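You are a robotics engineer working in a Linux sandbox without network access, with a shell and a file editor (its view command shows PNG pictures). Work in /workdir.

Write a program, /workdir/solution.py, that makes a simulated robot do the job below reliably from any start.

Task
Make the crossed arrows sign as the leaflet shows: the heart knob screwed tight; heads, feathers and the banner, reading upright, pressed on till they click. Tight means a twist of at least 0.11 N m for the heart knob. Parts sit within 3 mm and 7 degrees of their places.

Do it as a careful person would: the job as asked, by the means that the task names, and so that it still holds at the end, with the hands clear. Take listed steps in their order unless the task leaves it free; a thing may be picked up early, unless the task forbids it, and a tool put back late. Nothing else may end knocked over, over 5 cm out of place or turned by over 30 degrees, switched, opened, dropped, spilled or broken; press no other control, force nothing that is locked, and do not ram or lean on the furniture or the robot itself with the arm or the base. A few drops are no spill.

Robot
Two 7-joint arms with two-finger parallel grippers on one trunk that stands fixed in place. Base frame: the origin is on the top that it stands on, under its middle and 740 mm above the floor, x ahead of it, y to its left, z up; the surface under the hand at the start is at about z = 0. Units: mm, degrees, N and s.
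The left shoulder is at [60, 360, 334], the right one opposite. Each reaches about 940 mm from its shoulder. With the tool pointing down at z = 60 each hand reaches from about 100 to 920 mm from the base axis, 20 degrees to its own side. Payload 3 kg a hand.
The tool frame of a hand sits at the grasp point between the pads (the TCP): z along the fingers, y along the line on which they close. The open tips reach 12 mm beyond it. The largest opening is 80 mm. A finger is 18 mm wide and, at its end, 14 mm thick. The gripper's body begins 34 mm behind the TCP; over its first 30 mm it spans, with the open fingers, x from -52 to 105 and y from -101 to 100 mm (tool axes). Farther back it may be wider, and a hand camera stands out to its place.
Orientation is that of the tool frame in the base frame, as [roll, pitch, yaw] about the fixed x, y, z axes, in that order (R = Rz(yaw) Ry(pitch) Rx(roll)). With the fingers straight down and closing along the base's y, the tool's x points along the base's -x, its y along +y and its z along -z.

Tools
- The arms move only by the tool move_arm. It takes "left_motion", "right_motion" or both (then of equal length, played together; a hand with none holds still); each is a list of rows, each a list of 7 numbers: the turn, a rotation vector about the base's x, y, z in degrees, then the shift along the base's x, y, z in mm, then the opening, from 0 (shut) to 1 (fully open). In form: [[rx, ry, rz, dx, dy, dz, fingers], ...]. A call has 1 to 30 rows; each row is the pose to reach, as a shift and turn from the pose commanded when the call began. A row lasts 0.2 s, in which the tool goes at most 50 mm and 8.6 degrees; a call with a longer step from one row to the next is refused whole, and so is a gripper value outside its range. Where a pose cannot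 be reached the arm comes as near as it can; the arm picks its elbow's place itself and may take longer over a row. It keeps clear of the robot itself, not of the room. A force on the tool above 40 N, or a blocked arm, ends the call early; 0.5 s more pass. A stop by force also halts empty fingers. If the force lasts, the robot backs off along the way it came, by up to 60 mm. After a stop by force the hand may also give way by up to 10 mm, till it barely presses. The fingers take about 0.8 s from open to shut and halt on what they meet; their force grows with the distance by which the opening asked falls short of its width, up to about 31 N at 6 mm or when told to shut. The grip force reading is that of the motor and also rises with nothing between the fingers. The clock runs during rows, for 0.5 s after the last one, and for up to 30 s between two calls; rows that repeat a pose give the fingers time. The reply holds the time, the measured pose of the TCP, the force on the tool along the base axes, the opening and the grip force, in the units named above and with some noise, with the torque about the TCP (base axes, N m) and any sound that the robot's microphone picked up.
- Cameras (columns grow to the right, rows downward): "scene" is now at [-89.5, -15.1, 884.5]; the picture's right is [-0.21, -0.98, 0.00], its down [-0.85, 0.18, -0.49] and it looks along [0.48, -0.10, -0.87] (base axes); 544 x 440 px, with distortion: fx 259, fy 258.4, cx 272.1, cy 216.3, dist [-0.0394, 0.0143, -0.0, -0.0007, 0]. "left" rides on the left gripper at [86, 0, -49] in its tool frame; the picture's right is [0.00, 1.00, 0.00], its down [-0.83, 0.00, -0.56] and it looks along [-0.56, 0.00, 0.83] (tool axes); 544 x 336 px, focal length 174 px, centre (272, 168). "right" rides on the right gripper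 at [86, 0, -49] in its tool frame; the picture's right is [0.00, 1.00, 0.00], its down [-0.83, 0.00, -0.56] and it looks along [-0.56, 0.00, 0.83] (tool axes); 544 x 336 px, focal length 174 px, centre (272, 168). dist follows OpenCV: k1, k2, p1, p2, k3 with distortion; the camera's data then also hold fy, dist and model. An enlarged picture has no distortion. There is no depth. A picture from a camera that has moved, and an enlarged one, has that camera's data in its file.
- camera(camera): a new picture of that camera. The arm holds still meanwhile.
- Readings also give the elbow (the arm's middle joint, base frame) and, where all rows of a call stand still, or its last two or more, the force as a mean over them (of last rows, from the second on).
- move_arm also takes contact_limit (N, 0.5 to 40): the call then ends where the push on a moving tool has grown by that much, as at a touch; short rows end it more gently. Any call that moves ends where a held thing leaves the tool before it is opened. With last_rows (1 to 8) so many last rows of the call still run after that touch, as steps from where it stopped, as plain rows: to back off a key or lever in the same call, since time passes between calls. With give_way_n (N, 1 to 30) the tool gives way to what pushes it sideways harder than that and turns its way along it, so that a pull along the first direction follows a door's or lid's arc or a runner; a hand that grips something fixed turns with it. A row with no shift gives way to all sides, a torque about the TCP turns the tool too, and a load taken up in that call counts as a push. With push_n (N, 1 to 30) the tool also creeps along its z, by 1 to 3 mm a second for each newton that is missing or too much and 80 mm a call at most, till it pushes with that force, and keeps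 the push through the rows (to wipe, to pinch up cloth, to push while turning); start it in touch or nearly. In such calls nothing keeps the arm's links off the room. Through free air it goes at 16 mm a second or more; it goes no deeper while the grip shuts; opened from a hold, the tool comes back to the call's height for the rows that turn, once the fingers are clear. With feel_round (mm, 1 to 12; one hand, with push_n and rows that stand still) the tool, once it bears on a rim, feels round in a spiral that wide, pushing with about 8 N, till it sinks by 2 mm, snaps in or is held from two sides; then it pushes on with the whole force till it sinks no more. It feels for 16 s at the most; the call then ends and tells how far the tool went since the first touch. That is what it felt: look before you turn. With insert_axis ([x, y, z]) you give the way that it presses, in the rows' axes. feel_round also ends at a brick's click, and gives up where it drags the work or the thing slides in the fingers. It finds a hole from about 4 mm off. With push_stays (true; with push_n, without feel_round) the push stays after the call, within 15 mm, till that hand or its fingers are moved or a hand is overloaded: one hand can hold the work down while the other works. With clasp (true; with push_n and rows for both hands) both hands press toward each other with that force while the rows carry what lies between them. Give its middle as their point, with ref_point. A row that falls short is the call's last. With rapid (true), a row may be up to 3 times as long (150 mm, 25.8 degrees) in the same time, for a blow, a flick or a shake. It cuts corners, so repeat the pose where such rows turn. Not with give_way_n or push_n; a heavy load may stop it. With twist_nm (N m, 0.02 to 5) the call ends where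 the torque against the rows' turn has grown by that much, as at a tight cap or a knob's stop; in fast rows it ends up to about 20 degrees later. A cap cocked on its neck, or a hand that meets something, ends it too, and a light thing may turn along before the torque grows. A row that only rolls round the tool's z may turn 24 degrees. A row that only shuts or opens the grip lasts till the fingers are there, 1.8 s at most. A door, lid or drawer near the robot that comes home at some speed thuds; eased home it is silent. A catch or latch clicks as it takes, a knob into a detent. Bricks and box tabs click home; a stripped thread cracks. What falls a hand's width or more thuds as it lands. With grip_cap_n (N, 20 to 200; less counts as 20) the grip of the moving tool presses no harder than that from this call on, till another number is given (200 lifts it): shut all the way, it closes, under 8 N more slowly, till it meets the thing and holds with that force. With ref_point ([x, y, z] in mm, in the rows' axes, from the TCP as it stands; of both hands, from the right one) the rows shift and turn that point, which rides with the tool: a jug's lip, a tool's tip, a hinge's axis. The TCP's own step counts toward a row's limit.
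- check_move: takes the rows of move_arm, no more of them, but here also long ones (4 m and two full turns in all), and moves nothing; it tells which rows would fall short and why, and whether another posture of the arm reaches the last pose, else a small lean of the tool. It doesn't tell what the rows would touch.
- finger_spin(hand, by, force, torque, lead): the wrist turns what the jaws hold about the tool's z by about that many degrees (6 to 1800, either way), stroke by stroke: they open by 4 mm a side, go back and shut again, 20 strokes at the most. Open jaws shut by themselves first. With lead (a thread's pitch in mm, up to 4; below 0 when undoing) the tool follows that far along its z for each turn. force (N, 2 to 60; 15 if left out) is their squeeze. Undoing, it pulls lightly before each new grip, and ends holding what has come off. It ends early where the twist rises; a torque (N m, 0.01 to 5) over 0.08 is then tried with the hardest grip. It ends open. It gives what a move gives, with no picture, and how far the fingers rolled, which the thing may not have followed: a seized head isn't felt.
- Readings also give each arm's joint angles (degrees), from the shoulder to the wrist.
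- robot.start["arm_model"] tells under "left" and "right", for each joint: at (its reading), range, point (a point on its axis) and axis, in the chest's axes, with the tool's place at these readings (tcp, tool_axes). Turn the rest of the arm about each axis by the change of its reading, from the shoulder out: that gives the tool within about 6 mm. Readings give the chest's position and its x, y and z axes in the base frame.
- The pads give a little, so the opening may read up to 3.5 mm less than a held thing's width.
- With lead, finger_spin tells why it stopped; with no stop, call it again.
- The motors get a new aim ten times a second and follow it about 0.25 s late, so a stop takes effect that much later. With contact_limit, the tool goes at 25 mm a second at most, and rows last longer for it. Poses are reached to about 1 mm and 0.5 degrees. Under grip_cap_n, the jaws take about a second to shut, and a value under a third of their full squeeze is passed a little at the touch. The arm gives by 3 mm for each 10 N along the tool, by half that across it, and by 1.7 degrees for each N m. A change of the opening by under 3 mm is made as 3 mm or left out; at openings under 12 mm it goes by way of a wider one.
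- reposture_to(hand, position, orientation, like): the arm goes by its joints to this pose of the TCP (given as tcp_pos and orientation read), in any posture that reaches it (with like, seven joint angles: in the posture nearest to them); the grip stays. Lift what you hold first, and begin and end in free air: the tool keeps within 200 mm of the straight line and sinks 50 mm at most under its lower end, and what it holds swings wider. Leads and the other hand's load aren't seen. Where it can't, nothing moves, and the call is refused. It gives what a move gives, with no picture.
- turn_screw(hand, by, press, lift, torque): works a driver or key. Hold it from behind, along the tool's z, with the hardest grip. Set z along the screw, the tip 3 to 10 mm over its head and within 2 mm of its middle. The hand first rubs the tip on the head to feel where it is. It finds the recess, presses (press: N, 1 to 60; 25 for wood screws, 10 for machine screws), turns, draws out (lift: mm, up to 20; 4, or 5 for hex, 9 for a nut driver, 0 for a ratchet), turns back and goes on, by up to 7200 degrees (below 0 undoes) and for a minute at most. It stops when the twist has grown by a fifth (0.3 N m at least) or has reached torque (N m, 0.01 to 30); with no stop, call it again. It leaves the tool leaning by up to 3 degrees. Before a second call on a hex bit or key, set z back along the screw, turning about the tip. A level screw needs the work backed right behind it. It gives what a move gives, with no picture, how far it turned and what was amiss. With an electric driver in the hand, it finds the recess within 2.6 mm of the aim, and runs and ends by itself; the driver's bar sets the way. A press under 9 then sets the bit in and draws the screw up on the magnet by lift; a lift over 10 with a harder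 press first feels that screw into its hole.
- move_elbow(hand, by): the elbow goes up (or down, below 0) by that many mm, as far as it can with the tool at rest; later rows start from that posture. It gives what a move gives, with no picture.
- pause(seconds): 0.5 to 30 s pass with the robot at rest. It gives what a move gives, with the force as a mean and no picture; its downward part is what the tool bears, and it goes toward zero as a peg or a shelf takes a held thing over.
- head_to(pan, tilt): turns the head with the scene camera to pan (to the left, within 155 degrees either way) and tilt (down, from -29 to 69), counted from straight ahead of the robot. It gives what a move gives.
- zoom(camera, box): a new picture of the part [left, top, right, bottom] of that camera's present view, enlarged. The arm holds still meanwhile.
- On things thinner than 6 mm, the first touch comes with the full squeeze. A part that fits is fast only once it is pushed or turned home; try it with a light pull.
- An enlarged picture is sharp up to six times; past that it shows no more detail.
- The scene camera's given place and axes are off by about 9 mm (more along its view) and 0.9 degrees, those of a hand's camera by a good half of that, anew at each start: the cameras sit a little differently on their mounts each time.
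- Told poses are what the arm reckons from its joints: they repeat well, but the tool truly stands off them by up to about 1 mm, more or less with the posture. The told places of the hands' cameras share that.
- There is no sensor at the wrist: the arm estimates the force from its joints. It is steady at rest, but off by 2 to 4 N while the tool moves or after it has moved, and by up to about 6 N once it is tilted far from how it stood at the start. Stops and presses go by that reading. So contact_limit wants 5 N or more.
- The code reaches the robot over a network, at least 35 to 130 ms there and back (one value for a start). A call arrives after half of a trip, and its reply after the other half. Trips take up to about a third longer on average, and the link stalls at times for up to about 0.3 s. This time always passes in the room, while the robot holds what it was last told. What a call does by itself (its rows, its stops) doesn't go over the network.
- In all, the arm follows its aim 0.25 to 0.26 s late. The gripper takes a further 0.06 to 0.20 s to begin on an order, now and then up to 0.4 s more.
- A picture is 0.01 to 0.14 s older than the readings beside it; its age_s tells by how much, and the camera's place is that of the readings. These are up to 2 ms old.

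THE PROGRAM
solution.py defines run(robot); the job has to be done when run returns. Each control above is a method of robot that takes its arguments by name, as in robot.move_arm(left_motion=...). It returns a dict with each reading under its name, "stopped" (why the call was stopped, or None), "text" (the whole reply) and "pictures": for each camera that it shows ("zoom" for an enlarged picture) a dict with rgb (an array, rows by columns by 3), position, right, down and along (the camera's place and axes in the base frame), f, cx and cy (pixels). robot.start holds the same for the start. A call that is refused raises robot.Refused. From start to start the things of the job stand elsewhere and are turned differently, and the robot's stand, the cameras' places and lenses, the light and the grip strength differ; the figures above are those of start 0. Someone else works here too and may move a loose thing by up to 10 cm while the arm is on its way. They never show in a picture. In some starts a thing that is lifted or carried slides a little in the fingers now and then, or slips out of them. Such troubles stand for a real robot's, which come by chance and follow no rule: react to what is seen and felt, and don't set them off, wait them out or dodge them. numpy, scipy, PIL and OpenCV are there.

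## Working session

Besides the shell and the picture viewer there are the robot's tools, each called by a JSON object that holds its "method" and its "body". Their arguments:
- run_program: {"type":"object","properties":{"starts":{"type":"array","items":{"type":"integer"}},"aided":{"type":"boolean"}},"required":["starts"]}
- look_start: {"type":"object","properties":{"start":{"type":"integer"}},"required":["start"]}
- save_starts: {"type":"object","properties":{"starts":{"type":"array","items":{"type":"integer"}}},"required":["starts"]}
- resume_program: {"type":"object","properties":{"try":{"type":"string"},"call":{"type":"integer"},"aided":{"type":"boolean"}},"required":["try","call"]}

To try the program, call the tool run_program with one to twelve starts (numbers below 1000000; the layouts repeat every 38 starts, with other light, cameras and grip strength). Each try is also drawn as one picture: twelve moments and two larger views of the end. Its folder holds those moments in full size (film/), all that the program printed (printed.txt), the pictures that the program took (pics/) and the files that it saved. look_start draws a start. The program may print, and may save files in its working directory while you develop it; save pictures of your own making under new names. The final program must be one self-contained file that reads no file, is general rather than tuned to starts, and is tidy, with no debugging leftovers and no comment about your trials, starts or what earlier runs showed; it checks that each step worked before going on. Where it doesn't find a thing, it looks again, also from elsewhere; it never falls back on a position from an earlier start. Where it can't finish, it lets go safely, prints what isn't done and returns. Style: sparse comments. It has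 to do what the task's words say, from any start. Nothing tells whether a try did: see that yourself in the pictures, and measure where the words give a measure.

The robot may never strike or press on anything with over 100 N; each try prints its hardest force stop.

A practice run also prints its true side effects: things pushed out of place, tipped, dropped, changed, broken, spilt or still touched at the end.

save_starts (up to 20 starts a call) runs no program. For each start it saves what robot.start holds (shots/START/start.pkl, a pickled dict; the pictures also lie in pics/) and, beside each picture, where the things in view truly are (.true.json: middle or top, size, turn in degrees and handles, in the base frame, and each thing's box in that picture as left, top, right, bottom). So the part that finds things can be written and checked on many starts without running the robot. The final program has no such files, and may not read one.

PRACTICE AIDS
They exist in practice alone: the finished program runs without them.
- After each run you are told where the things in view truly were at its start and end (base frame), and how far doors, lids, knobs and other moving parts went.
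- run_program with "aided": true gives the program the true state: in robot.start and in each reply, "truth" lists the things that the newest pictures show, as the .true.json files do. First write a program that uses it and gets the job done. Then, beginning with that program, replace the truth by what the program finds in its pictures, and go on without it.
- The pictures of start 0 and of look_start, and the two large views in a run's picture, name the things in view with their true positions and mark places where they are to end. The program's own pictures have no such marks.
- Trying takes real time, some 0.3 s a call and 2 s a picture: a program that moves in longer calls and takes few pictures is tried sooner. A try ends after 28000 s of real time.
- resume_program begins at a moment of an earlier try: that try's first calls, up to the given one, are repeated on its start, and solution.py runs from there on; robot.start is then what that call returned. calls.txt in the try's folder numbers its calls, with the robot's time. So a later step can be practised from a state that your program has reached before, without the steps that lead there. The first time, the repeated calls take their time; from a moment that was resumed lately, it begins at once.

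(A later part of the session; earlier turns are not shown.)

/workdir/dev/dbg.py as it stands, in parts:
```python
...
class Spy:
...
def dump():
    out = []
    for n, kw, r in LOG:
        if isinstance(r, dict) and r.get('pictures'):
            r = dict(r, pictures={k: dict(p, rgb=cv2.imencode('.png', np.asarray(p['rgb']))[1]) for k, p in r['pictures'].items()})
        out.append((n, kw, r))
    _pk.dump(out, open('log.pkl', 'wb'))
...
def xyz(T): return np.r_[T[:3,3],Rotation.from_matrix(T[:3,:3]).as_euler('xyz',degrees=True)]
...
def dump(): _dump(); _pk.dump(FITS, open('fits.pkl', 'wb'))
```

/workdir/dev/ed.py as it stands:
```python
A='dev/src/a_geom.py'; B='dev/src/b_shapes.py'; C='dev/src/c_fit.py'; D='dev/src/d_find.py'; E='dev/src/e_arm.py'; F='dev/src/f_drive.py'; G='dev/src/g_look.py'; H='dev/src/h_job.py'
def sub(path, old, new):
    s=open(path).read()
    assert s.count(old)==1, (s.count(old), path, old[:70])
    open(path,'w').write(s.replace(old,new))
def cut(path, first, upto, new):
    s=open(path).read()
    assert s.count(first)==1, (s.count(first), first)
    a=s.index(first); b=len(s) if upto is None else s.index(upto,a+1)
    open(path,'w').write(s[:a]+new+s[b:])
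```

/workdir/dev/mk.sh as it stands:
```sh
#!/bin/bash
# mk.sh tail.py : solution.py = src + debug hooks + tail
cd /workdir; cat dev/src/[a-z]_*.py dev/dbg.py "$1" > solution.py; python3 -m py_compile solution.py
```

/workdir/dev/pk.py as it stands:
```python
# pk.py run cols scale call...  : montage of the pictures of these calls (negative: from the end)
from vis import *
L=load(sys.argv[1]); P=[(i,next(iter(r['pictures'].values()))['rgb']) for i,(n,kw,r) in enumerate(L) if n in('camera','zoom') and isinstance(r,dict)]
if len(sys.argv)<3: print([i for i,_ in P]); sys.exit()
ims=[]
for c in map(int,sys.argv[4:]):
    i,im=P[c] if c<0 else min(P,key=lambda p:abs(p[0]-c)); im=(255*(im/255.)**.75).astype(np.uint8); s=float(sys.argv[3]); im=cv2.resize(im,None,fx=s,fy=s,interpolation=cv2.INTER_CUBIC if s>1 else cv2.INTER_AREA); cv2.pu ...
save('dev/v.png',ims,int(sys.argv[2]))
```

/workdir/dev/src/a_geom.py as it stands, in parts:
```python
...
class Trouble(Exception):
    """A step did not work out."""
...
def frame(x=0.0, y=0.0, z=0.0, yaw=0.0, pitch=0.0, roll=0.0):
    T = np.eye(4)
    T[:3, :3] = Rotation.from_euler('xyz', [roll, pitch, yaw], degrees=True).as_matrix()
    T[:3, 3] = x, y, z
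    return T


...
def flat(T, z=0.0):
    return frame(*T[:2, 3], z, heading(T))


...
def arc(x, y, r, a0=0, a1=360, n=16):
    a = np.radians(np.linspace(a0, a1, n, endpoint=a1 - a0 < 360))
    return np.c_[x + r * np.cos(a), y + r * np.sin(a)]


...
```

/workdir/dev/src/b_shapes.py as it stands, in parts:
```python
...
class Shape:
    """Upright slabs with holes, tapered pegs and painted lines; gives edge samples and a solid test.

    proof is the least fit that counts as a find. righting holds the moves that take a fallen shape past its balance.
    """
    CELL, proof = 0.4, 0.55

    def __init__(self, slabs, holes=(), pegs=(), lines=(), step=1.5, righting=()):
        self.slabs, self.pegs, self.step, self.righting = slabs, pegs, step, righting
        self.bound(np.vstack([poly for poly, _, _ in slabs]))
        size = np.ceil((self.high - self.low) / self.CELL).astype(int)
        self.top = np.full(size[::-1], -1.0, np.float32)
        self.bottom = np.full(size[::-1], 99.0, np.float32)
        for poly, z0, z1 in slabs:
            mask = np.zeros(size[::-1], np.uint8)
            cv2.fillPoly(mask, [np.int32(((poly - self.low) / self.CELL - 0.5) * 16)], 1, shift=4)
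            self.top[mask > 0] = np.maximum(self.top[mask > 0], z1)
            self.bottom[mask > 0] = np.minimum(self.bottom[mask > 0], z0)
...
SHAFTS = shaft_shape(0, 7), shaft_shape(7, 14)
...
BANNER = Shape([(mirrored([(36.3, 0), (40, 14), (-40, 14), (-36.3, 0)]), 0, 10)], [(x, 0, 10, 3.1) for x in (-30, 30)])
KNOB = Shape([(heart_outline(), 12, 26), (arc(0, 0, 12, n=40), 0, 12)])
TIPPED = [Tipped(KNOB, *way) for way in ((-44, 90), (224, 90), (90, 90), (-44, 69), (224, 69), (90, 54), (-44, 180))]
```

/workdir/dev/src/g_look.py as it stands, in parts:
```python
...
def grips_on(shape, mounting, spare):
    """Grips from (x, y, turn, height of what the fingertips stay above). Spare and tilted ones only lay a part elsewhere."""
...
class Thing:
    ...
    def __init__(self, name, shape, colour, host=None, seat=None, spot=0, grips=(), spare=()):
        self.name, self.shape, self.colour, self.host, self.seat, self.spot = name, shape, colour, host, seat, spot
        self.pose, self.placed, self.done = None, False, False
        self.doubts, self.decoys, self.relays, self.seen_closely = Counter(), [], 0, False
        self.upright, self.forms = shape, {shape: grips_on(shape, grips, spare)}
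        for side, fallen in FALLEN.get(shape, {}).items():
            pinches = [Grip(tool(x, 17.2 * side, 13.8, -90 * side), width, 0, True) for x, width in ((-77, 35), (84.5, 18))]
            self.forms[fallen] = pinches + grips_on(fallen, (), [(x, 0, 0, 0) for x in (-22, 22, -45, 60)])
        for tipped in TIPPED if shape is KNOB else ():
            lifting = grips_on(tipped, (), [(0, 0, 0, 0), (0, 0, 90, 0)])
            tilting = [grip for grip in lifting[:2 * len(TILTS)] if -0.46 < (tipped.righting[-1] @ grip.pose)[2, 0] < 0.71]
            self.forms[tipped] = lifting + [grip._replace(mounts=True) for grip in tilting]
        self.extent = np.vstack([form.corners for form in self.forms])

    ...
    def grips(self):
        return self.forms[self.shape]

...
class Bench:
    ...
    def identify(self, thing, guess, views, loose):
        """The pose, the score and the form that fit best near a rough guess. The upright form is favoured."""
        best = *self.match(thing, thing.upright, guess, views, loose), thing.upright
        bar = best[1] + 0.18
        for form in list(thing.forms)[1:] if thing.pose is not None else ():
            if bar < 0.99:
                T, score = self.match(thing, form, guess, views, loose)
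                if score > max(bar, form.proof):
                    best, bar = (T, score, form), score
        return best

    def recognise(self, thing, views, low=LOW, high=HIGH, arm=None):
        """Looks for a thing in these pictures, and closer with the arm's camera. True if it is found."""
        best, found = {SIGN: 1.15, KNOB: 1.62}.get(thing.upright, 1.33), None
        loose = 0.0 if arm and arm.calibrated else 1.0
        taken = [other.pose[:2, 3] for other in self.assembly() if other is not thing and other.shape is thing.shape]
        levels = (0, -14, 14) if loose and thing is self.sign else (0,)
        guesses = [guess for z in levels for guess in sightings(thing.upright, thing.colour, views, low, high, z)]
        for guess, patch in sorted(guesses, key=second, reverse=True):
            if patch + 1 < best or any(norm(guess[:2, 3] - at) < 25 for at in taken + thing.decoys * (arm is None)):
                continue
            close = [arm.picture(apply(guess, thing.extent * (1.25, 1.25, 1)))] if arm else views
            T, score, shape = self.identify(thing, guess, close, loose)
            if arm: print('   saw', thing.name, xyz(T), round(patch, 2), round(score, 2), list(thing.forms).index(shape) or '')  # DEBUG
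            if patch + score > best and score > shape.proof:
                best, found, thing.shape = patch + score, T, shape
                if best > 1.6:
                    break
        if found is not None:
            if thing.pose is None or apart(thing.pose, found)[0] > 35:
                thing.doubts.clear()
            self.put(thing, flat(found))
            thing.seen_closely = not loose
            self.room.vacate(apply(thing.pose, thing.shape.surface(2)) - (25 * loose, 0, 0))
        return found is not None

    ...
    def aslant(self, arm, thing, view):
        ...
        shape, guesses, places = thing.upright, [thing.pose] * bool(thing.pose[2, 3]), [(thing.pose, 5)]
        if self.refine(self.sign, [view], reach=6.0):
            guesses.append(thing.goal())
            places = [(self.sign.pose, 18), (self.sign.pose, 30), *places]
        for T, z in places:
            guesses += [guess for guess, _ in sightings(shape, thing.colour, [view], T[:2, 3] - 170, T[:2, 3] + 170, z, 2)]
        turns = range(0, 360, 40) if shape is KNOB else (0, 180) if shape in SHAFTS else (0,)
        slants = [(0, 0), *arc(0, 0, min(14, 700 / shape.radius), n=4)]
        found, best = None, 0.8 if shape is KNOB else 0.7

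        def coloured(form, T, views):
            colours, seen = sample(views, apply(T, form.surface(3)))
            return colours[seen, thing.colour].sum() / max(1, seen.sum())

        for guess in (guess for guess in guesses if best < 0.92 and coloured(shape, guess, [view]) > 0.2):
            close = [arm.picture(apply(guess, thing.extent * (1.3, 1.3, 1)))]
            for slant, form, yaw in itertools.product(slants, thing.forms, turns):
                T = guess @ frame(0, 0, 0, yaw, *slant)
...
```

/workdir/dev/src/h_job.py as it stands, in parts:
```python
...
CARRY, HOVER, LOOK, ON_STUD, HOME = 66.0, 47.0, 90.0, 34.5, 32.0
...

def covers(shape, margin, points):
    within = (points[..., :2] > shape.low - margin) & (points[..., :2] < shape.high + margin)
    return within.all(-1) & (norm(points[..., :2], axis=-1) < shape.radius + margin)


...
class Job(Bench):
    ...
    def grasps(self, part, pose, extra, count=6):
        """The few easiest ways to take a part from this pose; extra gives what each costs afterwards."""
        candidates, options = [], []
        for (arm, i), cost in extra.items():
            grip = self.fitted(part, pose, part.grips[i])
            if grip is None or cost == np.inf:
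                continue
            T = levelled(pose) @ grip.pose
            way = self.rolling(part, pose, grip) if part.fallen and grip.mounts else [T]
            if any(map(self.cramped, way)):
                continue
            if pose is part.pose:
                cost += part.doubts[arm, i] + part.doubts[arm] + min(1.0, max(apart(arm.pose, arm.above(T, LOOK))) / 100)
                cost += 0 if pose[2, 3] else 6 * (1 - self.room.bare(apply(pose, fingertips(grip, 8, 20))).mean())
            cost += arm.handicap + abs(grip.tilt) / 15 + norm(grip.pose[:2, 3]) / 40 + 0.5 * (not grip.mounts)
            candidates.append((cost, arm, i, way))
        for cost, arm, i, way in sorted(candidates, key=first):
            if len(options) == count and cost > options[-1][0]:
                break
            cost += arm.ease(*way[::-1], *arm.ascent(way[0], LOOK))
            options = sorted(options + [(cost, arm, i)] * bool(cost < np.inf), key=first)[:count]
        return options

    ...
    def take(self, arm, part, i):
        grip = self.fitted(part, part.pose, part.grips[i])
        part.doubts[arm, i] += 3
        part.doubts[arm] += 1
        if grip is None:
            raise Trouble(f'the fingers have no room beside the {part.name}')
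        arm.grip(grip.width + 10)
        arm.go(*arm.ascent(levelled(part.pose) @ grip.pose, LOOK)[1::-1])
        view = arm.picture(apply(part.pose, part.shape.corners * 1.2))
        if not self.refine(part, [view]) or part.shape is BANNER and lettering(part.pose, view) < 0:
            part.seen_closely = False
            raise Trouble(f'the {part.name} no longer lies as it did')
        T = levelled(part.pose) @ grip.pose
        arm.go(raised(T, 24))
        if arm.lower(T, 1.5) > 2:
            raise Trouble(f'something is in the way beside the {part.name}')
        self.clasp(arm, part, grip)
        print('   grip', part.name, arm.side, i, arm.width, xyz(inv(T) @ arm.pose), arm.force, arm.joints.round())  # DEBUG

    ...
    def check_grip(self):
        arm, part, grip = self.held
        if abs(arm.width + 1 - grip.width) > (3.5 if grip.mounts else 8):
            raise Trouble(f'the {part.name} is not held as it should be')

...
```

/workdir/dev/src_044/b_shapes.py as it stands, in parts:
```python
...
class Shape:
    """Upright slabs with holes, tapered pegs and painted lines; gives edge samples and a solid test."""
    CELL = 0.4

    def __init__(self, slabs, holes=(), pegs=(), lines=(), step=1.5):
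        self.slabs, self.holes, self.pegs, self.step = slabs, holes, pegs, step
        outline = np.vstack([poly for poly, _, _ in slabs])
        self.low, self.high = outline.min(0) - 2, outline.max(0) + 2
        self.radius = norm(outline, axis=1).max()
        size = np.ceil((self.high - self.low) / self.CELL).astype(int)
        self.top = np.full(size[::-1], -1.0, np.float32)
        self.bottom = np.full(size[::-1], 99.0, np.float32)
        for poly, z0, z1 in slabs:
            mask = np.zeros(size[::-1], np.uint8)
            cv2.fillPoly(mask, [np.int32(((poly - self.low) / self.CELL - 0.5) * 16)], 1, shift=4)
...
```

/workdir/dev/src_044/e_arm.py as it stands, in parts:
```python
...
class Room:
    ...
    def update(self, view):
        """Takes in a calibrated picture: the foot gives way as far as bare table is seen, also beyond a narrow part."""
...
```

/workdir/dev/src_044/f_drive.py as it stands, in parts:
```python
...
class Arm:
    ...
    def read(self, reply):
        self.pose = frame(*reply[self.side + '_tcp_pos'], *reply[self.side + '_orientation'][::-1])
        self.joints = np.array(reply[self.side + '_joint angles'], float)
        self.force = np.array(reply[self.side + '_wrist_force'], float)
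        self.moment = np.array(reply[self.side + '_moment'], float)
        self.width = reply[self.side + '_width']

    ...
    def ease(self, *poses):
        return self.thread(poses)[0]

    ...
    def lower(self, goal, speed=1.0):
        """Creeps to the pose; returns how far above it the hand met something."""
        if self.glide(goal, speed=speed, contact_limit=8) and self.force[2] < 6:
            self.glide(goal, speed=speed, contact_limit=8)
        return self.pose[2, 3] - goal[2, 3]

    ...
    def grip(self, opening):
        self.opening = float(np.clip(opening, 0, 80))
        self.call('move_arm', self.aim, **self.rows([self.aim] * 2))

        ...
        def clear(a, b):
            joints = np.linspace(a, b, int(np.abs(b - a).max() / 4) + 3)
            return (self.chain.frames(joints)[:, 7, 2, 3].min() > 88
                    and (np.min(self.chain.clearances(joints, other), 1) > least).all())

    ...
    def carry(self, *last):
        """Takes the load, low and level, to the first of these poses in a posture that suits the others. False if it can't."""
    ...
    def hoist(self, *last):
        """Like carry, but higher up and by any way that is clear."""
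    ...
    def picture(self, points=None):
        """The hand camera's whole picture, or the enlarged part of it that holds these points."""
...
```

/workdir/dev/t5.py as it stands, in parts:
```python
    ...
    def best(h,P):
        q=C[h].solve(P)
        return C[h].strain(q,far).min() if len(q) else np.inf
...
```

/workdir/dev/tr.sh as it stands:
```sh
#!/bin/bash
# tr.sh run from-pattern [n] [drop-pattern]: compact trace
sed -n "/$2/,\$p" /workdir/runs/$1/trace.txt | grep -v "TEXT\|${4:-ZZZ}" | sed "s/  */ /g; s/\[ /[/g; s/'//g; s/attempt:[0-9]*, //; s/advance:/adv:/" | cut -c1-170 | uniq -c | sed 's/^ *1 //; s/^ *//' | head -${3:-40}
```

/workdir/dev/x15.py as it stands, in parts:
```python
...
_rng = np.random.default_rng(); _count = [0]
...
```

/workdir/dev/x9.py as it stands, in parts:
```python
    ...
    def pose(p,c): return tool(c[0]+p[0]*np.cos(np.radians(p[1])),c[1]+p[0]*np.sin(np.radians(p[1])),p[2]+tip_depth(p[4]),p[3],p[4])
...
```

```bash
cd /workdir/dev; ./tr.sh 045_start33 "DROP 45 71" 40 "option"; echo; ./tr.sh 045_start5 "held thing left" 60 "option"
```

```text
DROP 45 71 (array([374., -536., 13.]), 106.0, 180)
Setback: the heart knob is not held as it should be.
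at 266 [adv:2061, attach:2222, check_grip:1666]
saw heart knob [377.9 -534.8 0. 0. 0. -30.4] 0.86 1.0 7
saw heart knob [375.7 -533.8 0. 0. 0. -30.5] 0.95 0.99 7
fit heart knob [0.6 -0. -0.2 -0. -0. 0.3] 0.99
Setback: something is in the way beside the heart knob.
at 287 [adv:2055, take:1639]
fit heart knob [-0.5 -0.2 -0.3 0. -0.1 0. ] 1.0
Setback: something is in the way beside the heart knob.
at 301 [adv:2055, take:1639]
saw heart knob [375.7 -536.1 0. 0. 0. -30.2] 0.91 0.88 7
fit heart knob [-0.2 -0.3 -0.3 -0. -0. 0. ] 0.77
Setback: something is in the way beside the heart knob.
at 320 [adv:2055, take:1639]
saw heart knob [374.5 -535.6 0. 0. 0. -30.3] 0.93 1.0 7
slid heart knob [374.1 -565.7 0. 0. 0. -30.3] [-0.9 1.6 1.5]
saw heart knob [371.6 -563. 0. 0. 0. -36.1] 0.9 0.98 7
fit sign [1. 2.7 -0.8 -0.1 -0.2 -0.5] 0.6
saw heart knob [374.1 -562.9 0. 0. 0. -36.4] 0.83 0.99 7
saw heart knob [374.1 -562.9 0. 0. 0. -36.3] 0.89 1.0 7
fit heart knob [-0.3 -0.3 -0.4 -0. -0. 0.2] 0.98
grip heart knob right 21 42.6 [0.2 -0. -0.1 0. 0. -0.2] [0. 0. 2.7] [-32. 21. -0. 156. 3. 3. 91.]
saw heart knob [401.2 -642.7 0. 0. 0. 8.6] 0.94 0.9 7
fit heart knob [-1.2 0.5 -0.5 -0.1 0. -0.3] 0.65
grip heart knob right 29 42.8 [0.4 0.5 0. 0.2 -0.1 0.1] [0.9 0.9 1.8] [-72. 36. 35. 129. -50. 55. -185.]
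rolled [389.8 -638.7 21.7 -179.8 -45.1 8. ] [-3.7 0.6 1.7] 42.6
RIGHTED form 7 tilt -27 (array([383., -648., 15.]), 78.0, 69)
saw heart knob [388.7 -645.2 0. 0. 0. 6.9] 0.94 0.98 4
saw heart knob [390.8 -645.3 0. 0. 0. 57.1] 0.8 0.7 
fit sign [4.8 3.4 -0.2 0. 0. 0. ] 0.87
aslant heart knob [406.8 39.2 -1. -2.1 0.6 99.3] 0.97 4
fit heart knob [0.1 1.1 -0.9 -0. 0. -3.2] 0.76
grip heart knob right 30 43.0 [0.2 0.3 -0.6 -0. 0.1 -0.3] [1.1 1. 1.3] [-82. 35. 41. 134. -55. 48. -183.]
rolled [388.3 -640.7 21.1 180. -37.1 6.9] [-3. 1. 4.2] 43.0
RIGHTED form 4 tilt -20 (array([385., -649., 13.]), 51.0, 0)
saw heart knob [385.3 -646.8 0. 0. 0. 49.8] 0.99 0.98 
saw heart knob [385.4 -646.4 0. 0. 0. 50.4] 0.99 0.98 
fit heart knob [-0.2 0. -0.4 0. -0. -0. ] 0.98
grip heart knob right 7 42.8 [-0.7 0.5 -0.2 0.2 0.2 0.2] [-0.2 -0.1 1.8] [-42. 22. 0. 148. -0. 10. 43.]

STOP 78 move_arm stopped in row 5 (left hand): the held thing left the tool; the commanded pose is now the measured one
Setback: the left hand did not arrive (stopped in row 5 (left hand): the held thing left the tool; the commanded pose is now the measured one).
at 78 [adv:2058, lift:1648, go:888]
saw heart knob [359.8 -378.5 0. 0. 0. -48.8] 0.65 0.98 2
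saw heart knob [359.7 -378.6 0. 0. 0. -49. ] 0.81 0.96 2
fit heart knob [-0.8 0. -0.7 0. 0. 0.6] 1.0
grip heart knob left 8 42.9 [0.4 0.3 0.7 -0. -0.2 0. ] [-1.7 0.4 1.4] [44. 75. 41. 62. -61. 48. -133.]
REFUSED 121 reposture_to [179. 69. 82.] [-10. 44. 82. 155. 104. -32. 10.] it found no way there; nothing moved
REFUSED 123 reposture_to [173. 85. 82.] [-10. 38. 80. 155. 115. -26. -6.] it found no way there; nothing moved
REFUSED 124 reposture_to [169. 91. 82.] [-10. 34. 82. 157. 115. -23. 0.] it found no way there; nothing moved
REFUSED 160 reposture_to [160. 124. 107.] [146. 15. -40. 162. 126. -21. -23.] it found no way there; nothing moved
REFUSED 161 reposture_to [160. 124. 107.] [138. 13. -31. 164. 120. -22. -17.] it found no way there; nothing moved
REFUSED 162 reposture_to [160. 124. 107.] [153. 18. -47. 161. 133. -19. -32.] it found no way there; nothing moved
REFUSED 163 reposture_to [160. 124. 107.] [121. 11. -14. 165. 113. -26. -11.] it found no way there; nothing moved
REFUSED 164 reposture_to [160. 124. 107.] [111. 11. -4. 166. 111. -27. -8.] it found no way there; nothing moved
Setback: the left arm found no way.
at 164 [adv:2048, travel:1005]
REFUSED 165 reposture_to [160. 124. 107.] [128. 12. -21. 165. 115. -24. -13.] it found no way there; nothing moved
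REFUSED 166 reposture_to [160. 124. 107.] [103. 11. 4. 166. 109. -29. -7.] it found no way there; nothing moved
saw heart knob [155.9 129.2 0. 0. 0. -104.5] 0.8 0.68 
fit sign [0.3 -0.4 -0.1 -0. -0.1 -0.3] 0.95
aslant heart knob [-201.6 128.5 -1.4 0.3 0.9 173.4] 1.0 2
saw heart knob [159.1 120.5 0. 0. 0. 175.4] 0.96 0.98 2
fit heart knob [-0.5 -0.1 -0.5 0. -0. 0.5] 1.0
grip heart knob left 7 42.9 [-0.1 0.3 -0.1 -0.1 -0.1 -0.1] [-1.1 -0.7 0.2] [70. 21. 13. 157. 119. -6. -40.]
REFUSED 203 reposture_to [320. 244. 107.] [153. 10. -129. 164. -154. 4. -186.] it found no way there; nothing moved
saw heart knob [319.7 237.8 0. 0. 0. 175.3] 0.8 1.0 2
REFUSED 208 reposture_to [320. 242. 104.] [-103. 21. 111. 173. -53. 25. 55.] it found no way there; nothing moved
REFUSED 210 reposture_to [320. 242. 104.] [-97. 27. 102. 171. -63. 30. 61.] it found no way there; nothing moved
saw heart knob [318.8 237.6 0. 0. 0. 174.1] 0.94 0.99 2
saw sign [369.7 2.2 3.2 0.3 -0. 3.2] 0.96 0.95 
saw sign [365.8 -0.1 3.3 -0.2 -0.2 3.2] 0.96 0.9 
saw sign [369.7 -1.2 3.4 0. -0.1 3.1] 0.96 0.94 
mount right [1. -3.5 1.6 0.1 -0.1 -0.1] 0.41
saw heart knob [328.3 231.1 0. 0. 0. -42.6] 0.69 0.66 
fit sign [-0.7 -0.3 -0. -0. -0. 0. ] 0.04
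aslant heart knob False 0.8 2
saw heart knob [320.6 236.8 0. 0. 0. 175.5] 0.78 1.0 2
REFUSED 241 reposture_to [321. 241. 107.] [142. 30. -83. 168. 137. 9. -77.] it found no way there; nothing moved
saw heart knob [319.5 237.9 0. 0. 0. 175.3] 0.8 0.98 2
saw heart knob [318.8 237. 0. 0. 0. 174.7] 0.94 0.98 2
fit heart knob [-0.9 0.3 -0.4 0. -0. 1.2] 1.0
Setback: something is in the way beside the heart knob.
at 260 [adv:2055, take:1639]
fit heart knob [-0.1 -0.2 -0.8 0.1 0. 0. ] 0.61
Setback: something is in the way beside the heart knob.
at 272 [adv:2055, take:1639]
fit heart knob [-0. 0. -0.7 0. -0. 0.2] 0.63
Setback: something is in the way beside the heart knob.
at 284 [adv:2055, take:1639]
saw heart knob [328.1 229. 0. 0. 0. -41.8] 0.68 0.7 
fit sign [1.4 -1.2 -0.2 -0. 0. 0.3] 0.9
aslant heart knob False 0.8 2
saw heart knob [433.5 422.4 0. 0. 0. 133.1] 0.74 0.69 
saw heart knob [320.2 236.7 0. 0. 0. 175.7] 0.7 1.0 2
saw heart knob [318.6 236.9 0. 0. 0. 174.1] 0.77 0.93 2
fit heart knob [-1.1 0. -0.7 0.1 -0. 1.6] 0.62
Setback: something is in the way beside the heart knob.
at 311 [adv:2055, take:1639]
saw heart knob [320. 237.3 0. 0. 0. 175.3] 0.93 0.98 2
```

```bash
cd /workdir/dev; cat cl.py; ./tr.sh 045_start29 "DROP 45 77" 45 "option"
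```

```text
import sys, pickle, numpy as np
np.set_printoptions(precision=1, suppress=True, linewidth=220)
L=pickle.load(open(f'/workdir/runs/{sys.argv[1]}/log.pkl','rb'))
a,b=int(sys.argv[2]),int(sys.argv[3]); side=sys.argv[4] if len(sys.argv)>4 else None
for i in range(a,min(b+1,len(L))):
    n,kw,r=L[i]
    if isinstance(r,str): print(i,n,'REFUSED',r[:80]); continue
    if n in('camera','zoom','check_move'): print(i,n,kw.get('camera',''),r['text'][:200].replace('\n',' | ') if n=='check_move' else ''); continue
    s=side or kw.get('hand') or ('left' if 'left_motion' in kw else 'right')
    m=kw.get(s+'_motion'); o={k:v for k,v in kw.items() if k in('push_n','contact_limit','twist_nm')}
    f=lambda v:' '.join('%.1f'%x for x in v); g=lambda v:' '.join('%.0f'%x for x in v)
    print(i,n[:4],s[0],'t%.0f'%r['time_s'],len(m) if m else '',o or '','|',f(r[s+'_tcp_pos']),'|',g(r[s+'_orientation']),'| q',g(r[s+'_joint angles']),'| F',g(r[s+'_wrist_force']),'w%.1f'%r[s+'_width'],(r['stopped'] or '')[:50],r.get('heard',''))
DROP 45 77 (array([302., -320., 19.]), 169.0, 150)
Setback: the heart knob is not held as it should be.
at 89 [adv:2061, attach:2222, check_grip:1666]
saw heart knob [304.7 -312.2 0. 0. 0. 122.3] 0.94 0.61 
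fit sign [0. 0. 0. 0. 0. 0.] 0.0
aslant heart knob [4.8 308.6 7.6 30.2 1.8 -143.7] 0.98 7
saw heart knob [296.3 -308.1 0. 0. 0. -115.7] 0.96 0.58 
fit sign [0. 0. 0. 0. 0. 0.] 0.0
aslant heart knob [4.4 309. 7.8 29.9 1.8 -143.6] 0.94 7
fit heart knob [-0.1 0.5 0.2 -0. -0. -0.6] 0.3
Setback: the heart knob no longer lies as it did.
at 108 [adv:2055, take:1635]
saw heart knob [302.4 -317.5 0. 0. 0. -13.1] 0.96 0.7 
fit heart knob [1.5 0. 0. -0. 0. 4.8] 0.7
grip heart knob left 14 42.5 [0.4 -0.2 0.2 0.1 0. 0.1] [0.7 1.7 0.5] [34. 70. 51. 78. -59. 60. -137.]
DROP 45 49 (array([308., -330., 17.]), -154.0, 163)
Setback: the heart knob is not held as it should be.
at 130 [adv:2061, attach:2222, check_grip:1666]
saw heart knob [309. -329.7 0. 0. 0. 24.4] 0.96 0.78 
fit heart knob [-0.3 3.5 -0.3 -0. 0. 3.7] 0.62
grip heart knob left 14 42.5 [0.7 -0.1 0. 0.1 -0.1 -0.2] [0.7 0.3 2.8] [39. 68. 44. 76. -51. 57. -104.]
DROP -27 56 (array([279., -324., 18.]), 117.0, 156)
Setback: the heart knob is not held as it should be.
at 155 [adv:2061, attach:2222, check_grip:1666]
saw heart knob [290. -320.4 0. 0. 0. 172.6] 0.98 0.58 
fit sign [1.2 -0.9 0.2 -0.1 -0.1 0. ] 0.89
aslant heart knob [20.4 316.1 6.1 24.3 1.6 165.1] 1.0 7
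fit heart knob [0.7 0.1 0.4 -0. -0. 0.4] 1.0
grip heart knob left 7 44.0 [0.6 0. 0.1 -0.1 -0.1 -0.2] [0.6 -0.7 1.1] [29. 78. 63. 80. -72. 66. -99.]
saw heart knob [360.2 -322.1 0. 0. 0. 22.7] 0.88 0.86 7
fit heart knob [-0.2 -0. 0. 0. -0. 0. ] 0.98
grip heart knob right 28 42.5 [-0.4 -0.1 -0.4 -0. -0.1 0.2] [-2.6 2.7 3.4] [35. 28. -21. 140. 4. 57. -12.]
rolled [349. -321.5 21.6 -179.9 27.1 -157.4] [-1.5 1. 0.2] 42.5
RIGHTED form 7 tilt 45 (array([344., -331., 15.]), 91.0, 69)
saw heart knob [348.7 -328.2 0. 0. 0. 21.2] 0.99 0.98 4
saw heart knob [348.6 -328.3 0. 0. 0. 21.6] 0.65 0.96 4
fit sign [-0.7 -0.3 0.1 -0. 0. -0.5] 0.8
aslant heart knob [-49.5 318.2 -1. -0.4 0.2 -151.3] 1.0 4
fit heart knob [0. -0.1 -0.2 -0. 0.1 0.1] 0.85
grip heart knob left 29 43.7 [-0.4 -0.6 -0.1 0. -0.2 0.1] [1. 0.2 3.7] [39. 75. 34. 59. 12. 63. 68.]
rolled [348.7 -323.2 21.7 -180. 11.9 -158.2] [2. -0.7 -1. ] 43.7
RIGHTED form 4 tilt 45 (array([349., -330., 13.]), 66.0, 0)
saw heart knob [346.9 -330. 0. 0. 0. 65.6] 1.0 1.0 
saw heart knob [346.7 -329.7 0. 0. 0. 65.7] 0.99 1.0 
fit heart knob [0.1 -0.2 -0.7 0. -0. 0.1] 1.0
```

```bash
cd /workdir/dev; python3 cl.py 045_start33 283 287 | cut -c1-220; python3 cl.py 045_start33 298 301| cut -c1-220;  python3 cl.py 045_start33 317 320| cut -c1-220; python3 cl.py 045_start5 256 260| cut -c1-220; python3 cl.py 045_start5 269 272| cut -c1-220; python3 cl.py 045_start5 281 284| cut -c1-220; python3 pk.py 045_start5 2 1 253 254 265 266; cat ../runs/03[3-9]_*/trace.txt ../runs/04[0-2]*/trace.txt | grep "saw heart knob" | sed 's/.*\]//' | awk '{print $1,$2}' | sort -k2 -n | head -60 | tr '\n' ';'
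```

```text
283 move r t345 1  | 378.9 -529.5 37.6 | -180 0 150 | q -32 14 2 161 -9 5 9 | F -1 0 1 w53.1  
284 check_move  every row is in reach
285 move r t349 17 {'contact_limit': 8} | 378.6 -529.2 22.4 | -180 0 150 | q -31 18 1 160 -9 2 9 | F 0 2 2 w53.3 stopped in row 14 (right hand): the force on the t 
286 check_move  every row is in reach
287 move r t350 7 {'contact_limit': 8} | 378.6 -528.8 22.5 | 180 0 150 | q -32 18 2 160 -9 2 9 | F 0 1 1 w53.1 stopped in row 4 (right hand): the force on the to 
298 check_move  every row is in reach
299 move r t363 18 {'contact_limit': 8} | 378.8 -529.9 24.7 | -180 -15 150 | q -27 18 -1 151 1 26 1 | F -0 -0 2 w53.3 stopped in row 15 (right hand): the force on the t 
300 check_move  every row is in reach
301 move r t365 7 {'contact_limit': 8} | 377.9 -529.6 24.3 | -180 -15 150 | q -27 18 -1 151 1 26 1 | F 0 0 1 w53.3 stopped in row 3 (right hand): the force on the to 
317 check_move  every row is in reach
318 move r t389 18 {'contact_limit': 8} | 377.6 -531.1 22.6 | -180 0 -30 | q -26 18 -0 160 6 2 -182 | F 1 0 1 w53.1 stopped in row 14 (right hand): the force on the t 
319 check_move  every row is in reach
320 move r t390 7 {'contact_limit': 8} | 377.3 -531.5 22.6 | -180 0 -30 | q -27 18 -0 160 6 3 -182 | F 0 2 -0 w53.1 stopped in row 3 (right hand): the force on the to 
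256 move r t429 1  | 320.0 241.0 37.5 | 180 0 176 | q 52 45 16 101 -19 37 82 | F -1 -2 1 w54.0  
257 check_move  every row is in reach
258 move r t433 17 {'contact_limit': 8} | 319.9 240.8 21.9 | 180 0 176 | q 52 46 15 100 -19 35 83 | F -0 -1 -1 w54.0 stopped in row 16 (right hand): the force on the t 
259 check_move  every row is in reach
260 move r t434 7 {'contact_limit': 8} | 320.1 241.1 21.9 | 180 0 176 | q 52 46 15 100 -19 35 83 | F -1 -1 1 w54.0 stopped in row 5 (right hand): the force on the to 
269 check_move  every row is in reach
270 move r t446 18 {'contact_limit': 8} | 320.2 241.3 22.1 | 180 27 176 | q 73 45 -3 102 -46 34 113 | F -2 -2 2 w54.0 stopped in row 17 (right hand): the force on the t 
271 check_move  every row is in reach
272 move r t447 5 {'contact_limit': 8} | 320.0 241.4 21.8 | 180 27 176 | q 73 45 -3 102 -46 34 113 | F -2 -3 1 w54.0 stopped in row 5 (right hand): the force on the to 
281 check_move  every row is in reach
282 move r t458 18 {'contact_limit': 8} | 319.9 241.2 21.6 | 180 27 176 | q 73 45 -4 102 -46 33 114 | F -2 -2 2 w54.0 stopped in row 18 (right hand): the force on the t 
283 check_move  every row is in reach
284 move r t460 5 {'contact_limit': 8} | 319.9 241.5 20.8 | 179 27 176 | q 73 45 -4 103 -46 33 114 | F -2 -2 8 w53.7  
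0.7 0.65;0.71 0.76;0.91 0.82;0.8 0.87;0.78 0.93;0.89 0.94;0.86 0.95;0.99 0.96;0.77 0.97;0.86 0.97;0.93 0.97;0.93 0.97;0.96 0.97;0.97 0.97;0.98 0.97;0.98 0.97;0.98 0.97;0.98 0.97;0.98 0.97;0.99 0.97;0.99 0.97;1.0 0.97;1.0 0.97;0.88 0.98;0.93 0.98;0.98 0.98;0.98 0.98;0.98 0.98;0.98 0.98;0.98 0.98;0.99 0.98;0.99 0.98;0.99 0.98;0.99 0.98;0.99 0.98;1.0 0.98;1.0 0.98;0.66 0.99;0.98 0.99;0.99 0.99;0.99 0.99;0.99 0.99;1.0 0.99;1.0 0.99;0.64 1.0;0.85 1.0;0.89 1.0;0.92 1.0;0.94 1.0;0.96 1.0;0.97 1.0;0.97 1.0;0.97 1.0;0.97 1.0;0.97 1.0;0.97 1.0;0.98 1.0;0.98 1.0;0.98 1.0;0.98 1.0;
```

View /workdir/dev/v.png

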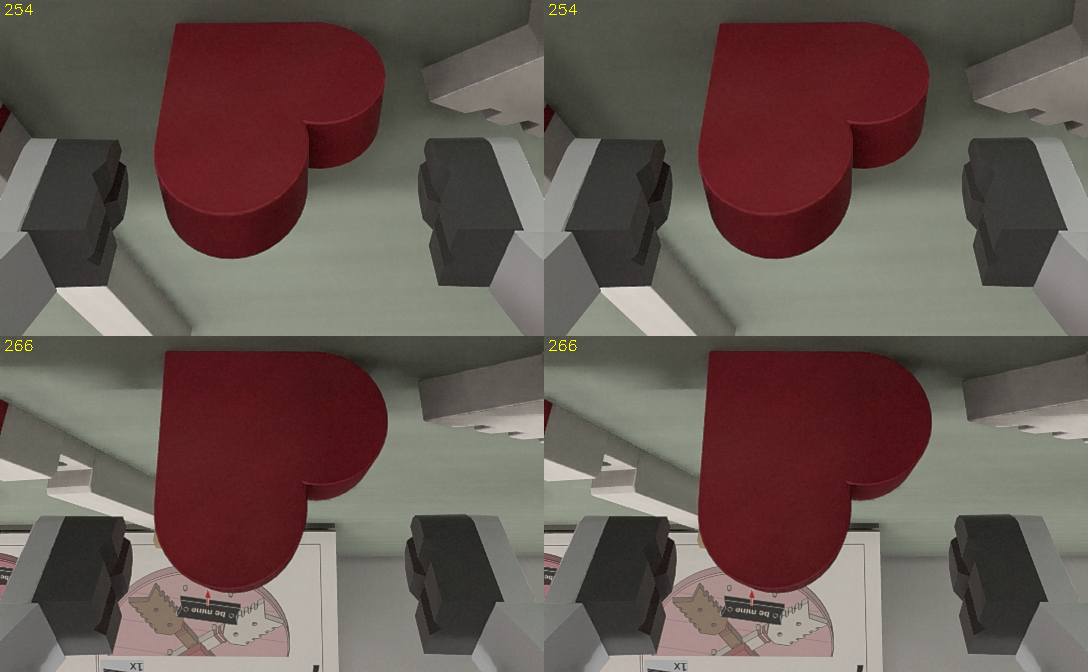

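```bash
cd /workdir; python3 - <<'P'
exec(open('dev/ed.py').read())
sub(G,"lifting = grips_on(tipped, (), [(0, 0, 0, 0), (0, 0, 90, 0)])","lifting = grips_on(tipped, (), [(0, 0, yaw, floor) for floor in (0, 13) for yaw in (0, 90) if floor < tipped.height - 20])")
sub(G,"        bar = best[1] + 0.18\n","        bar = best[1] + (0.06 if thing.upright is KNOB else 0.18)\n")
sub(G,"if patch + score > best and score > shape.proof:","if patch + score > best and score > (0.55 if loose else shape.proof):")
sub(G,"        found, best = None, 0.8 if shape is KNOB else 0.7\n","        found, best = None, 0.7\n")
sub(B,"""    CELL, proof = 0.4, 0.55

    def __init__(self, slabs, holes=(), pegs=(), lines=(), step=1.5, righting=()):
        self.slabs, self.pegs, self.step, self.righting = slabs, pegs, step, righting
""","""    CELL = 0.4

    def __init__(self, slabs, holes=(), pegs=(), lines=(), step=1.5, proof=0.55, righting=()):
        self.slabs, self.pegs, self.step, self.proof, self.righting = slabs, pegs, step, proof, righting
""")
sub(B,"(arc(0, 0, 12, n=40), 0, 12)])","(arc(0, 0, 12, n=40), 0, 12)], proof=0.8)")
sub(H,"""        if arm.lower(T, 1.5) > 2:
            raise Trouble(f'something is in the way beside the {part.name}')
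""","""        if arm.lower(T, 1.5) > 2:
            part.doubts.update(j for j, other in enumerate(part.grips) if alike(other, part.grips[i]))
            raise Trouble(f'something is in the way beside the {part.name}')
""")
sub(H,"cost += part.doubts[arm, i] + part.doubts[arm] + min(","cost += part.doubts[arm, i] + part.doubts[arm] + 8 * part.doubts[i] + min(")
sub(H,"""def covers(shape, margin, points):""",'''def alike(a, b):
    """Whether two grips put the fingertips in the same places."""
    return norm(a.pose[:3, 3] - b.pose[:3, 3]) < 5 and abs(a.pose[:3, 1] @ b.pose[:3, 1]) > 0.95


def covers(shape, margin, points):''')
P
cat > dev/x16.py <<'P'


import sys as _sys, io as _io
_run = run
def run(robot):
    robot=Spy(robot); out=_sys.stdout; buf=_io.StringIO(); _sys.stdout=buf; t0=_tm.process_time()
    try: _run(robot)
    except Exception: _tb.print_exc(limit=-4,file=buf)
    _sys.stdout=out; t=buf.getvalue(); open('trace.txt','w').write(t); print(t.splitlines()[-1][:100],'setbacks',t.count('Setback'),'calls',robot.n,'cpu %.0f'%(_tm.process_time()-t0))
    dump()
_line_up = Job.line_up; _rng = np.random.default_rng(); _dropped = Counter()
def truth(self, part):
    return [(np.round(v['centre']), v.get('yaw'), v.get('tilt')) for k, v in self.robot.truth.items() if all(w in k for w in part.name.split())]
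def line_up(self):
    arm, part, _ = self.held
    if part.shape not in SHAFTS and _dropped[part.name] < 1 + (part is self.knob):
        _dropped[part.name] += 1
        for _ in range(20):
            goal = part.goal() @ frame(*_rng.uniform(-60, 60, 2), 0, _rng.uniform(-25, 25))
            T = flat(goal, CARRY) @ inv(self.in_hand)
            if arm.ease(T) < 4: break
        arm.carry(T) or arm.hoist(T); arm.grip(70); arm.grip(0); print('DROP', part.name, xyz(inv(self.sign.pose) @ goal))
        arm.picture(); print('   truth', truth(self, part))
        self.sign.doubts.clear()
        self.check_grip()
    return _line_up(self)
Job.line_up = line_up
P
dev/mk.sh dev/x16.py
```

```text
(no output)
```

{"method": "run_program", "body": {"starts": [11,24,29,5], "aided": true}}

```text
start 11: the program ran to its end; ended at 1424 s after 946 calls; force stops 0; side effects: none; picture: runs/046_start11/film.png
truly, at the start (base frame, mm): round sign middle [339.0, -441.0, 21.0], turned -87.0 degrees; white arrow shaft middle [438.0, -181.0, 12.0], turned -95.0 degrees; brown arrow shaft middle [281.0, -634.0, 12.0], turned 24.0 degrees; white arrow head middle [420.0, -745.0, 5.0], turned 146.0 degrees; white arrow feather middle [100.0, -176.0, 5.0], turned -175.0 degrees; brown arrow head middle [278.0, -123.0, 5.0], turned -45.0 degrees; brown arrow feather middle [521.0, -767.0, 5.0], turned -167.0 degrees; word banner middle [475.0, -646.0, 5.0], turned 64.0 degrees; leaflet middle [607.0, -287.0, 133.0], turned -87.0 degrees; red short wedge block middle [422.0, 33.0, 9.0], turned -3.0 degrees; pink long wedge block middle [428.0, 106.0, 9.0], turned 4.0 degrees; white square block middle [428.0, 177.0, 9.0], turned -176.0 degrees; pink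 slim slant block middle [283.0, 31.0, 9.0], turned 4.0 degrees; red square block middle [283.0, 104.0, 9.0], turned -178.0 degrees
truly, at the end (base frame, mm): round sign middle [340.0, -444.0, 21.0], turned -88.0 degrees; white arrow shaft middle [340.0, -443.0, 29.0], turned -43.0 degrees; brown arrow shaft middle [339.0, -444.0, 29.0], turned 46.0 degrees; white arrow head middle [410.0, -509.0, 37.0], turned -43.0 degrees; white arrow feather middle [100.0, -176.0, 5.0], turned -175.0 degrees; brown arrow head middle [353.0, -377.0, 23.0], turned -2.0 degrees; brown arrow feather middle [521.0, -767.0, 5.0], turned -167.0 degrees; heart knob middle [338.0, -444.0, 45.0], turned -84.0 degrees; word banner middle [475.0, -646.0, 5.0], turned 64.0 degrees; quilt frame middle [358.0, 355.0, 18.0], turned -90.0 degrees; pink long wedge block middle [428.0, 531.0, 9.0], turned 177.0 degrees; leaflet middle [632.0, 355.0, 133.0], turned -90.0 degrees; pink slim slant block middle [428.0, 606.0, 9.0], turned 177.0 degrees; red short wedge block middle [276.0, 604.0, 9.0], turned -178.0 degrees
truly, parts that move: light switch rocker turns from -7 (shut) to 7 (open) degrees: 7 at the start, 7 to 7 on the way, 7 at the end
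Not done: white head, brown head, white feather, brown feather, banner. setbacks 29 calls 946 cpu 435

start 24: the program ran to its end; ended at 2095 s after 1617 calls; force stops 7, the hardest at 69 N; side effects: none; picture: runs/046_start24/film.png
truly, at the start (base frame, mm): round sign middle [365.0, -462.0, 21.0], turned -89.0 degrees; white arrow shaft middle [343.0, -229.0, 12.0], turned 66.0 degrees; brown arrow shaft middle [210.0, -670.0, 12.0], turned -162.0 degrees; white arrow head middle [115.0, -514.0, 5.0], turned 167.0 degrees; white arrow feather middle [216.0, -232.0, 5.0], turned 51.0 degrees; brown arrow head middle [447.0, -82.0, 5.0], turned 9.0 degrees; brown arrow feather middle [253.0, -775.0, 5.0], turned -13.0 degrees; heart knob middle [563.0, -727.0, 13.0], turned 168.0 degrees; word banner middle [368.0, -707.0, 5.0], turned 167.0 degrees; red short wedge block middle [422.0, 33.0, 9.0], turned -3.0 degrees; pink long wedge block middle [428.0, 106.0, 9.0], turned 4.0 degrees; pink slim slant block middle [283.0, 31.0, 9.0], turned 4.0 degrees; white square block middle [428.0, 177.0, 9.0], turned -176.0 degrees; red square block middle [283.0, 104.0, 9.0], turned -178.0 degrees
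truly, at the end (base frame, mm): round sign middle [221.0, -462.0, 21.0], turned -94.0 degrees; white arrow shaft middle [221.0, -462.0, 30.0], turned -50.0 degrees; brown arrow shaft middle [221.0, -462.0, 29.0], turned 41.0 degrees; white arrow head middle [632.0, -652.0, 8.0], turned 49.0 degrees; white arrow feather middle [216.0, -232.0, 5.0], turned 51.0 degrees; brown arrow head middle [413.0, -52.0, 5.0], turned 16.0 degrees; brown arrow feather middle [253.0, -775.0, 5.0], turned -13.0 degrees; heart knob middle [220.0, -462.0, 45.0], turned -100.0 degrees; word banner middle [368.0, -707.0, 5.0], turned 167.0 degrees; quilt frame middle [358.0, 355.0, 18.0], turned -90.0 degrees; pink long wedge block middle [428.0, 531.0, 9.0], turned 177.0 degrees; leaflet middle [632.0, 355.0, 133.0], turned -90.0 degrees; pink slim slant block middle [428.0, 606.0, 9.0], turned 177.0 degrees; red short wedge block middle [276.0, 604.0, 9.0], turned -178.0 degrees
truly, parts that move: light switch rocker turns from -7 (shut) to 7 (open) degrees: 7 at the start, 7 to 7 on the way, 7 at the end
Not done: white head, brown head, white feather, brown feather, banner. setbacks 22 calls 1617 cpu 359

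start 29: the program ran to its end; ended at 2160 s after 1608 calls; force stops 1, the hardest at 61 N; side effects: none; picture: runs/046_start29/film.png
truly, at the start (base frame, mm): round sign middle [340.0, -8.0, 21.0], turned 173.0 degrees; white arrow shaft middle [310.0, 164.0, 12.0], turned -180.0 degrees; brown arrow shaft middle [182.0, -258.0, 12.0], turned -74.0 degrees; white arrow head middle [478.0, -312.0, 5.0], turned 63.0 degrees; white arrow feather middle [401.0, 274.0, 5.0], turned -150.0 degrees; brown arrow head middle [292.0, 282.0, 5.0], turned 25.0 degrees; brown arrow feather middle [449.0, -197.0, 5.0], turned 174.0 degrees; heart knob middle [300.0, -417.0, 13.0], turned -103.0 degrees; word banner middle [278.0, -279.0, 5.0], turned 125.0 degrees; leaflet middle [625.0, -36.0, 133.0], turned -90.0 degrees; light switch rocker middle [734.0, -450.0, 453.0], turned to 7.0 degrees (shut -7.0, open 7.0)
truly, at the end (base frame, mm): round sign middle [344.0, -8.0, 21.0], turned 172.0 degrees; white arrow shaft middle [345.0, -8.0, 29.0], turned -143.0 degrees; brown arrow shaft middle [344.0, -8.0, 29.0], turned -53.0 degrees; white arrow head middle [268.0, -65.0, 37.0], turned -143.0 degrees; white arrow feather middle [440.0, 199.0, 22.0], turned 160.0 degrees; brown arrow head middle [402.0, -84.0, 37.0], turned -53.0 degrees; brown arrow feather middle [449.0, -197.0, 5.0], turned 174.0 degrees; heart knob middle [344.0, -6.0, 45.0], turned 173.0 degrees; word banner middle [278.0, -279.0, 5.0], turned 125.0 degrees; red short wedge block middle [422.0, 433.0, 9.0], turned -3.0 degrees; pink long wedge block middle [428.0, 506.0, 9.0], turned 4.0 degrees; pink slim slant block middle [283.0, 431.0, 9.0], turned 4.0 degrees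; red square block middle [283.0, 504.0, 9.0], turned -178.0 degrees; white square block middle [428.0, 577.0, 9.0], turned -176.0 degrees; teal wide slant block middle [283.0, 577.0, 9.0], turned -176.0 degrees
truly, parts that move: light switch rocker turns from -7 (shut) to 7 (open) degrees: 7 at the start, 7 to 7 on the way, 7 at the end; door turns from 0 (shut) to 100 (open) degrees: 0 at the start, 0 to 0 on the way, 0 at the end
Not done: brown head, white feather, brown feather, banner. setbacks 28 calls 1608 cpu 628

start 5: the program ran to its end; ended at 1974 s after 1556 calls; force stops 1, the hardest at 58 N; side effects: none; picture: runs/046_start5/film.png
truly, at the start (base frame, mm): round sign middle [368.0, 0.0, 21.0], turned 3.0 degrees; white arrow shaft middle [371.0, 170.0, 12.0], turned 10.0 degrees; brown arrow shaft middle [292.0, -179.0, 12.0], turned -180.0 degrees; white arrow head middle [307.0, -269.0, 5.0], turned 148.0 degrees; white arrow feather middle [331.0, 318.0, 5.0], turned 61.0 degrees; brown arrow head middle [187.0, 212.0, 5.0], turned 133.0 degrees; brown arrow feather middle [407.0, -280.0, 5.0], turned -154.0 degrees; heart knob middle [234.0, -401.0, 13.0], turned 19.0 degrees; word banner middle [535.0, -397.0, 5.0], turned 6.0 degrees; leaflet middle [627.0, 49.0, 133.0], turned -91.0 degrees
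truly, at the end (base frame, mm): round sign middle [373.0, -5.0, 21.0], turned 3.0 degrees; white arrow shaft middle [372.0, -5.0, 29.0], turned 48.0 degrees; brown arrow shaft middle [373.0, -6.0, 29.0], turned 138.0 degrees; white arrow head middle [436.0, 66.0, 37.0], turned 48.0 degrees; white arrow feather middle [328.0, 321.0, 5.0], turned 59.0 degrees; brown arrow head middle [180.0, 78.0, 13.0], turned -171.0 degrees; brown arrow feather middle [407.0, -280.0, 5.0], turned -154.0 degrees; heart knob middle [373.0, -7.0, 45.0], turned 5.0 degrees; word banner middle [535.0, -397.0, 5.0], turned 6.0 degrees; red short wedge block middle [422.0, 433.0, 9.0], turned -3.0 degrees; pink long wedge block middle [428.0, 506.0, 9.0], turned 4.0 degrees; pink slim slant block middle [283.0, 431.0, 9.0], turned 4.0 degrees; red square block middle [283.0, 504.0, 9.0], turned -178.0 degrees; white square block middle [428.0, 577.0, 9.0], turned -176.0 degrees; teal wide slant block middle [283.0, 577.0, 9.0], turned -176.0 degrees
truly, parts that move: light switch rocker turns from -7 (shut) to 7 (open) degrees: 7 at the start, 7 to 7 on the way, 7 at the end
Not done: brown head, white feather, brown feather, banner. setbacks 16 calls 1556 cpu 445
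```

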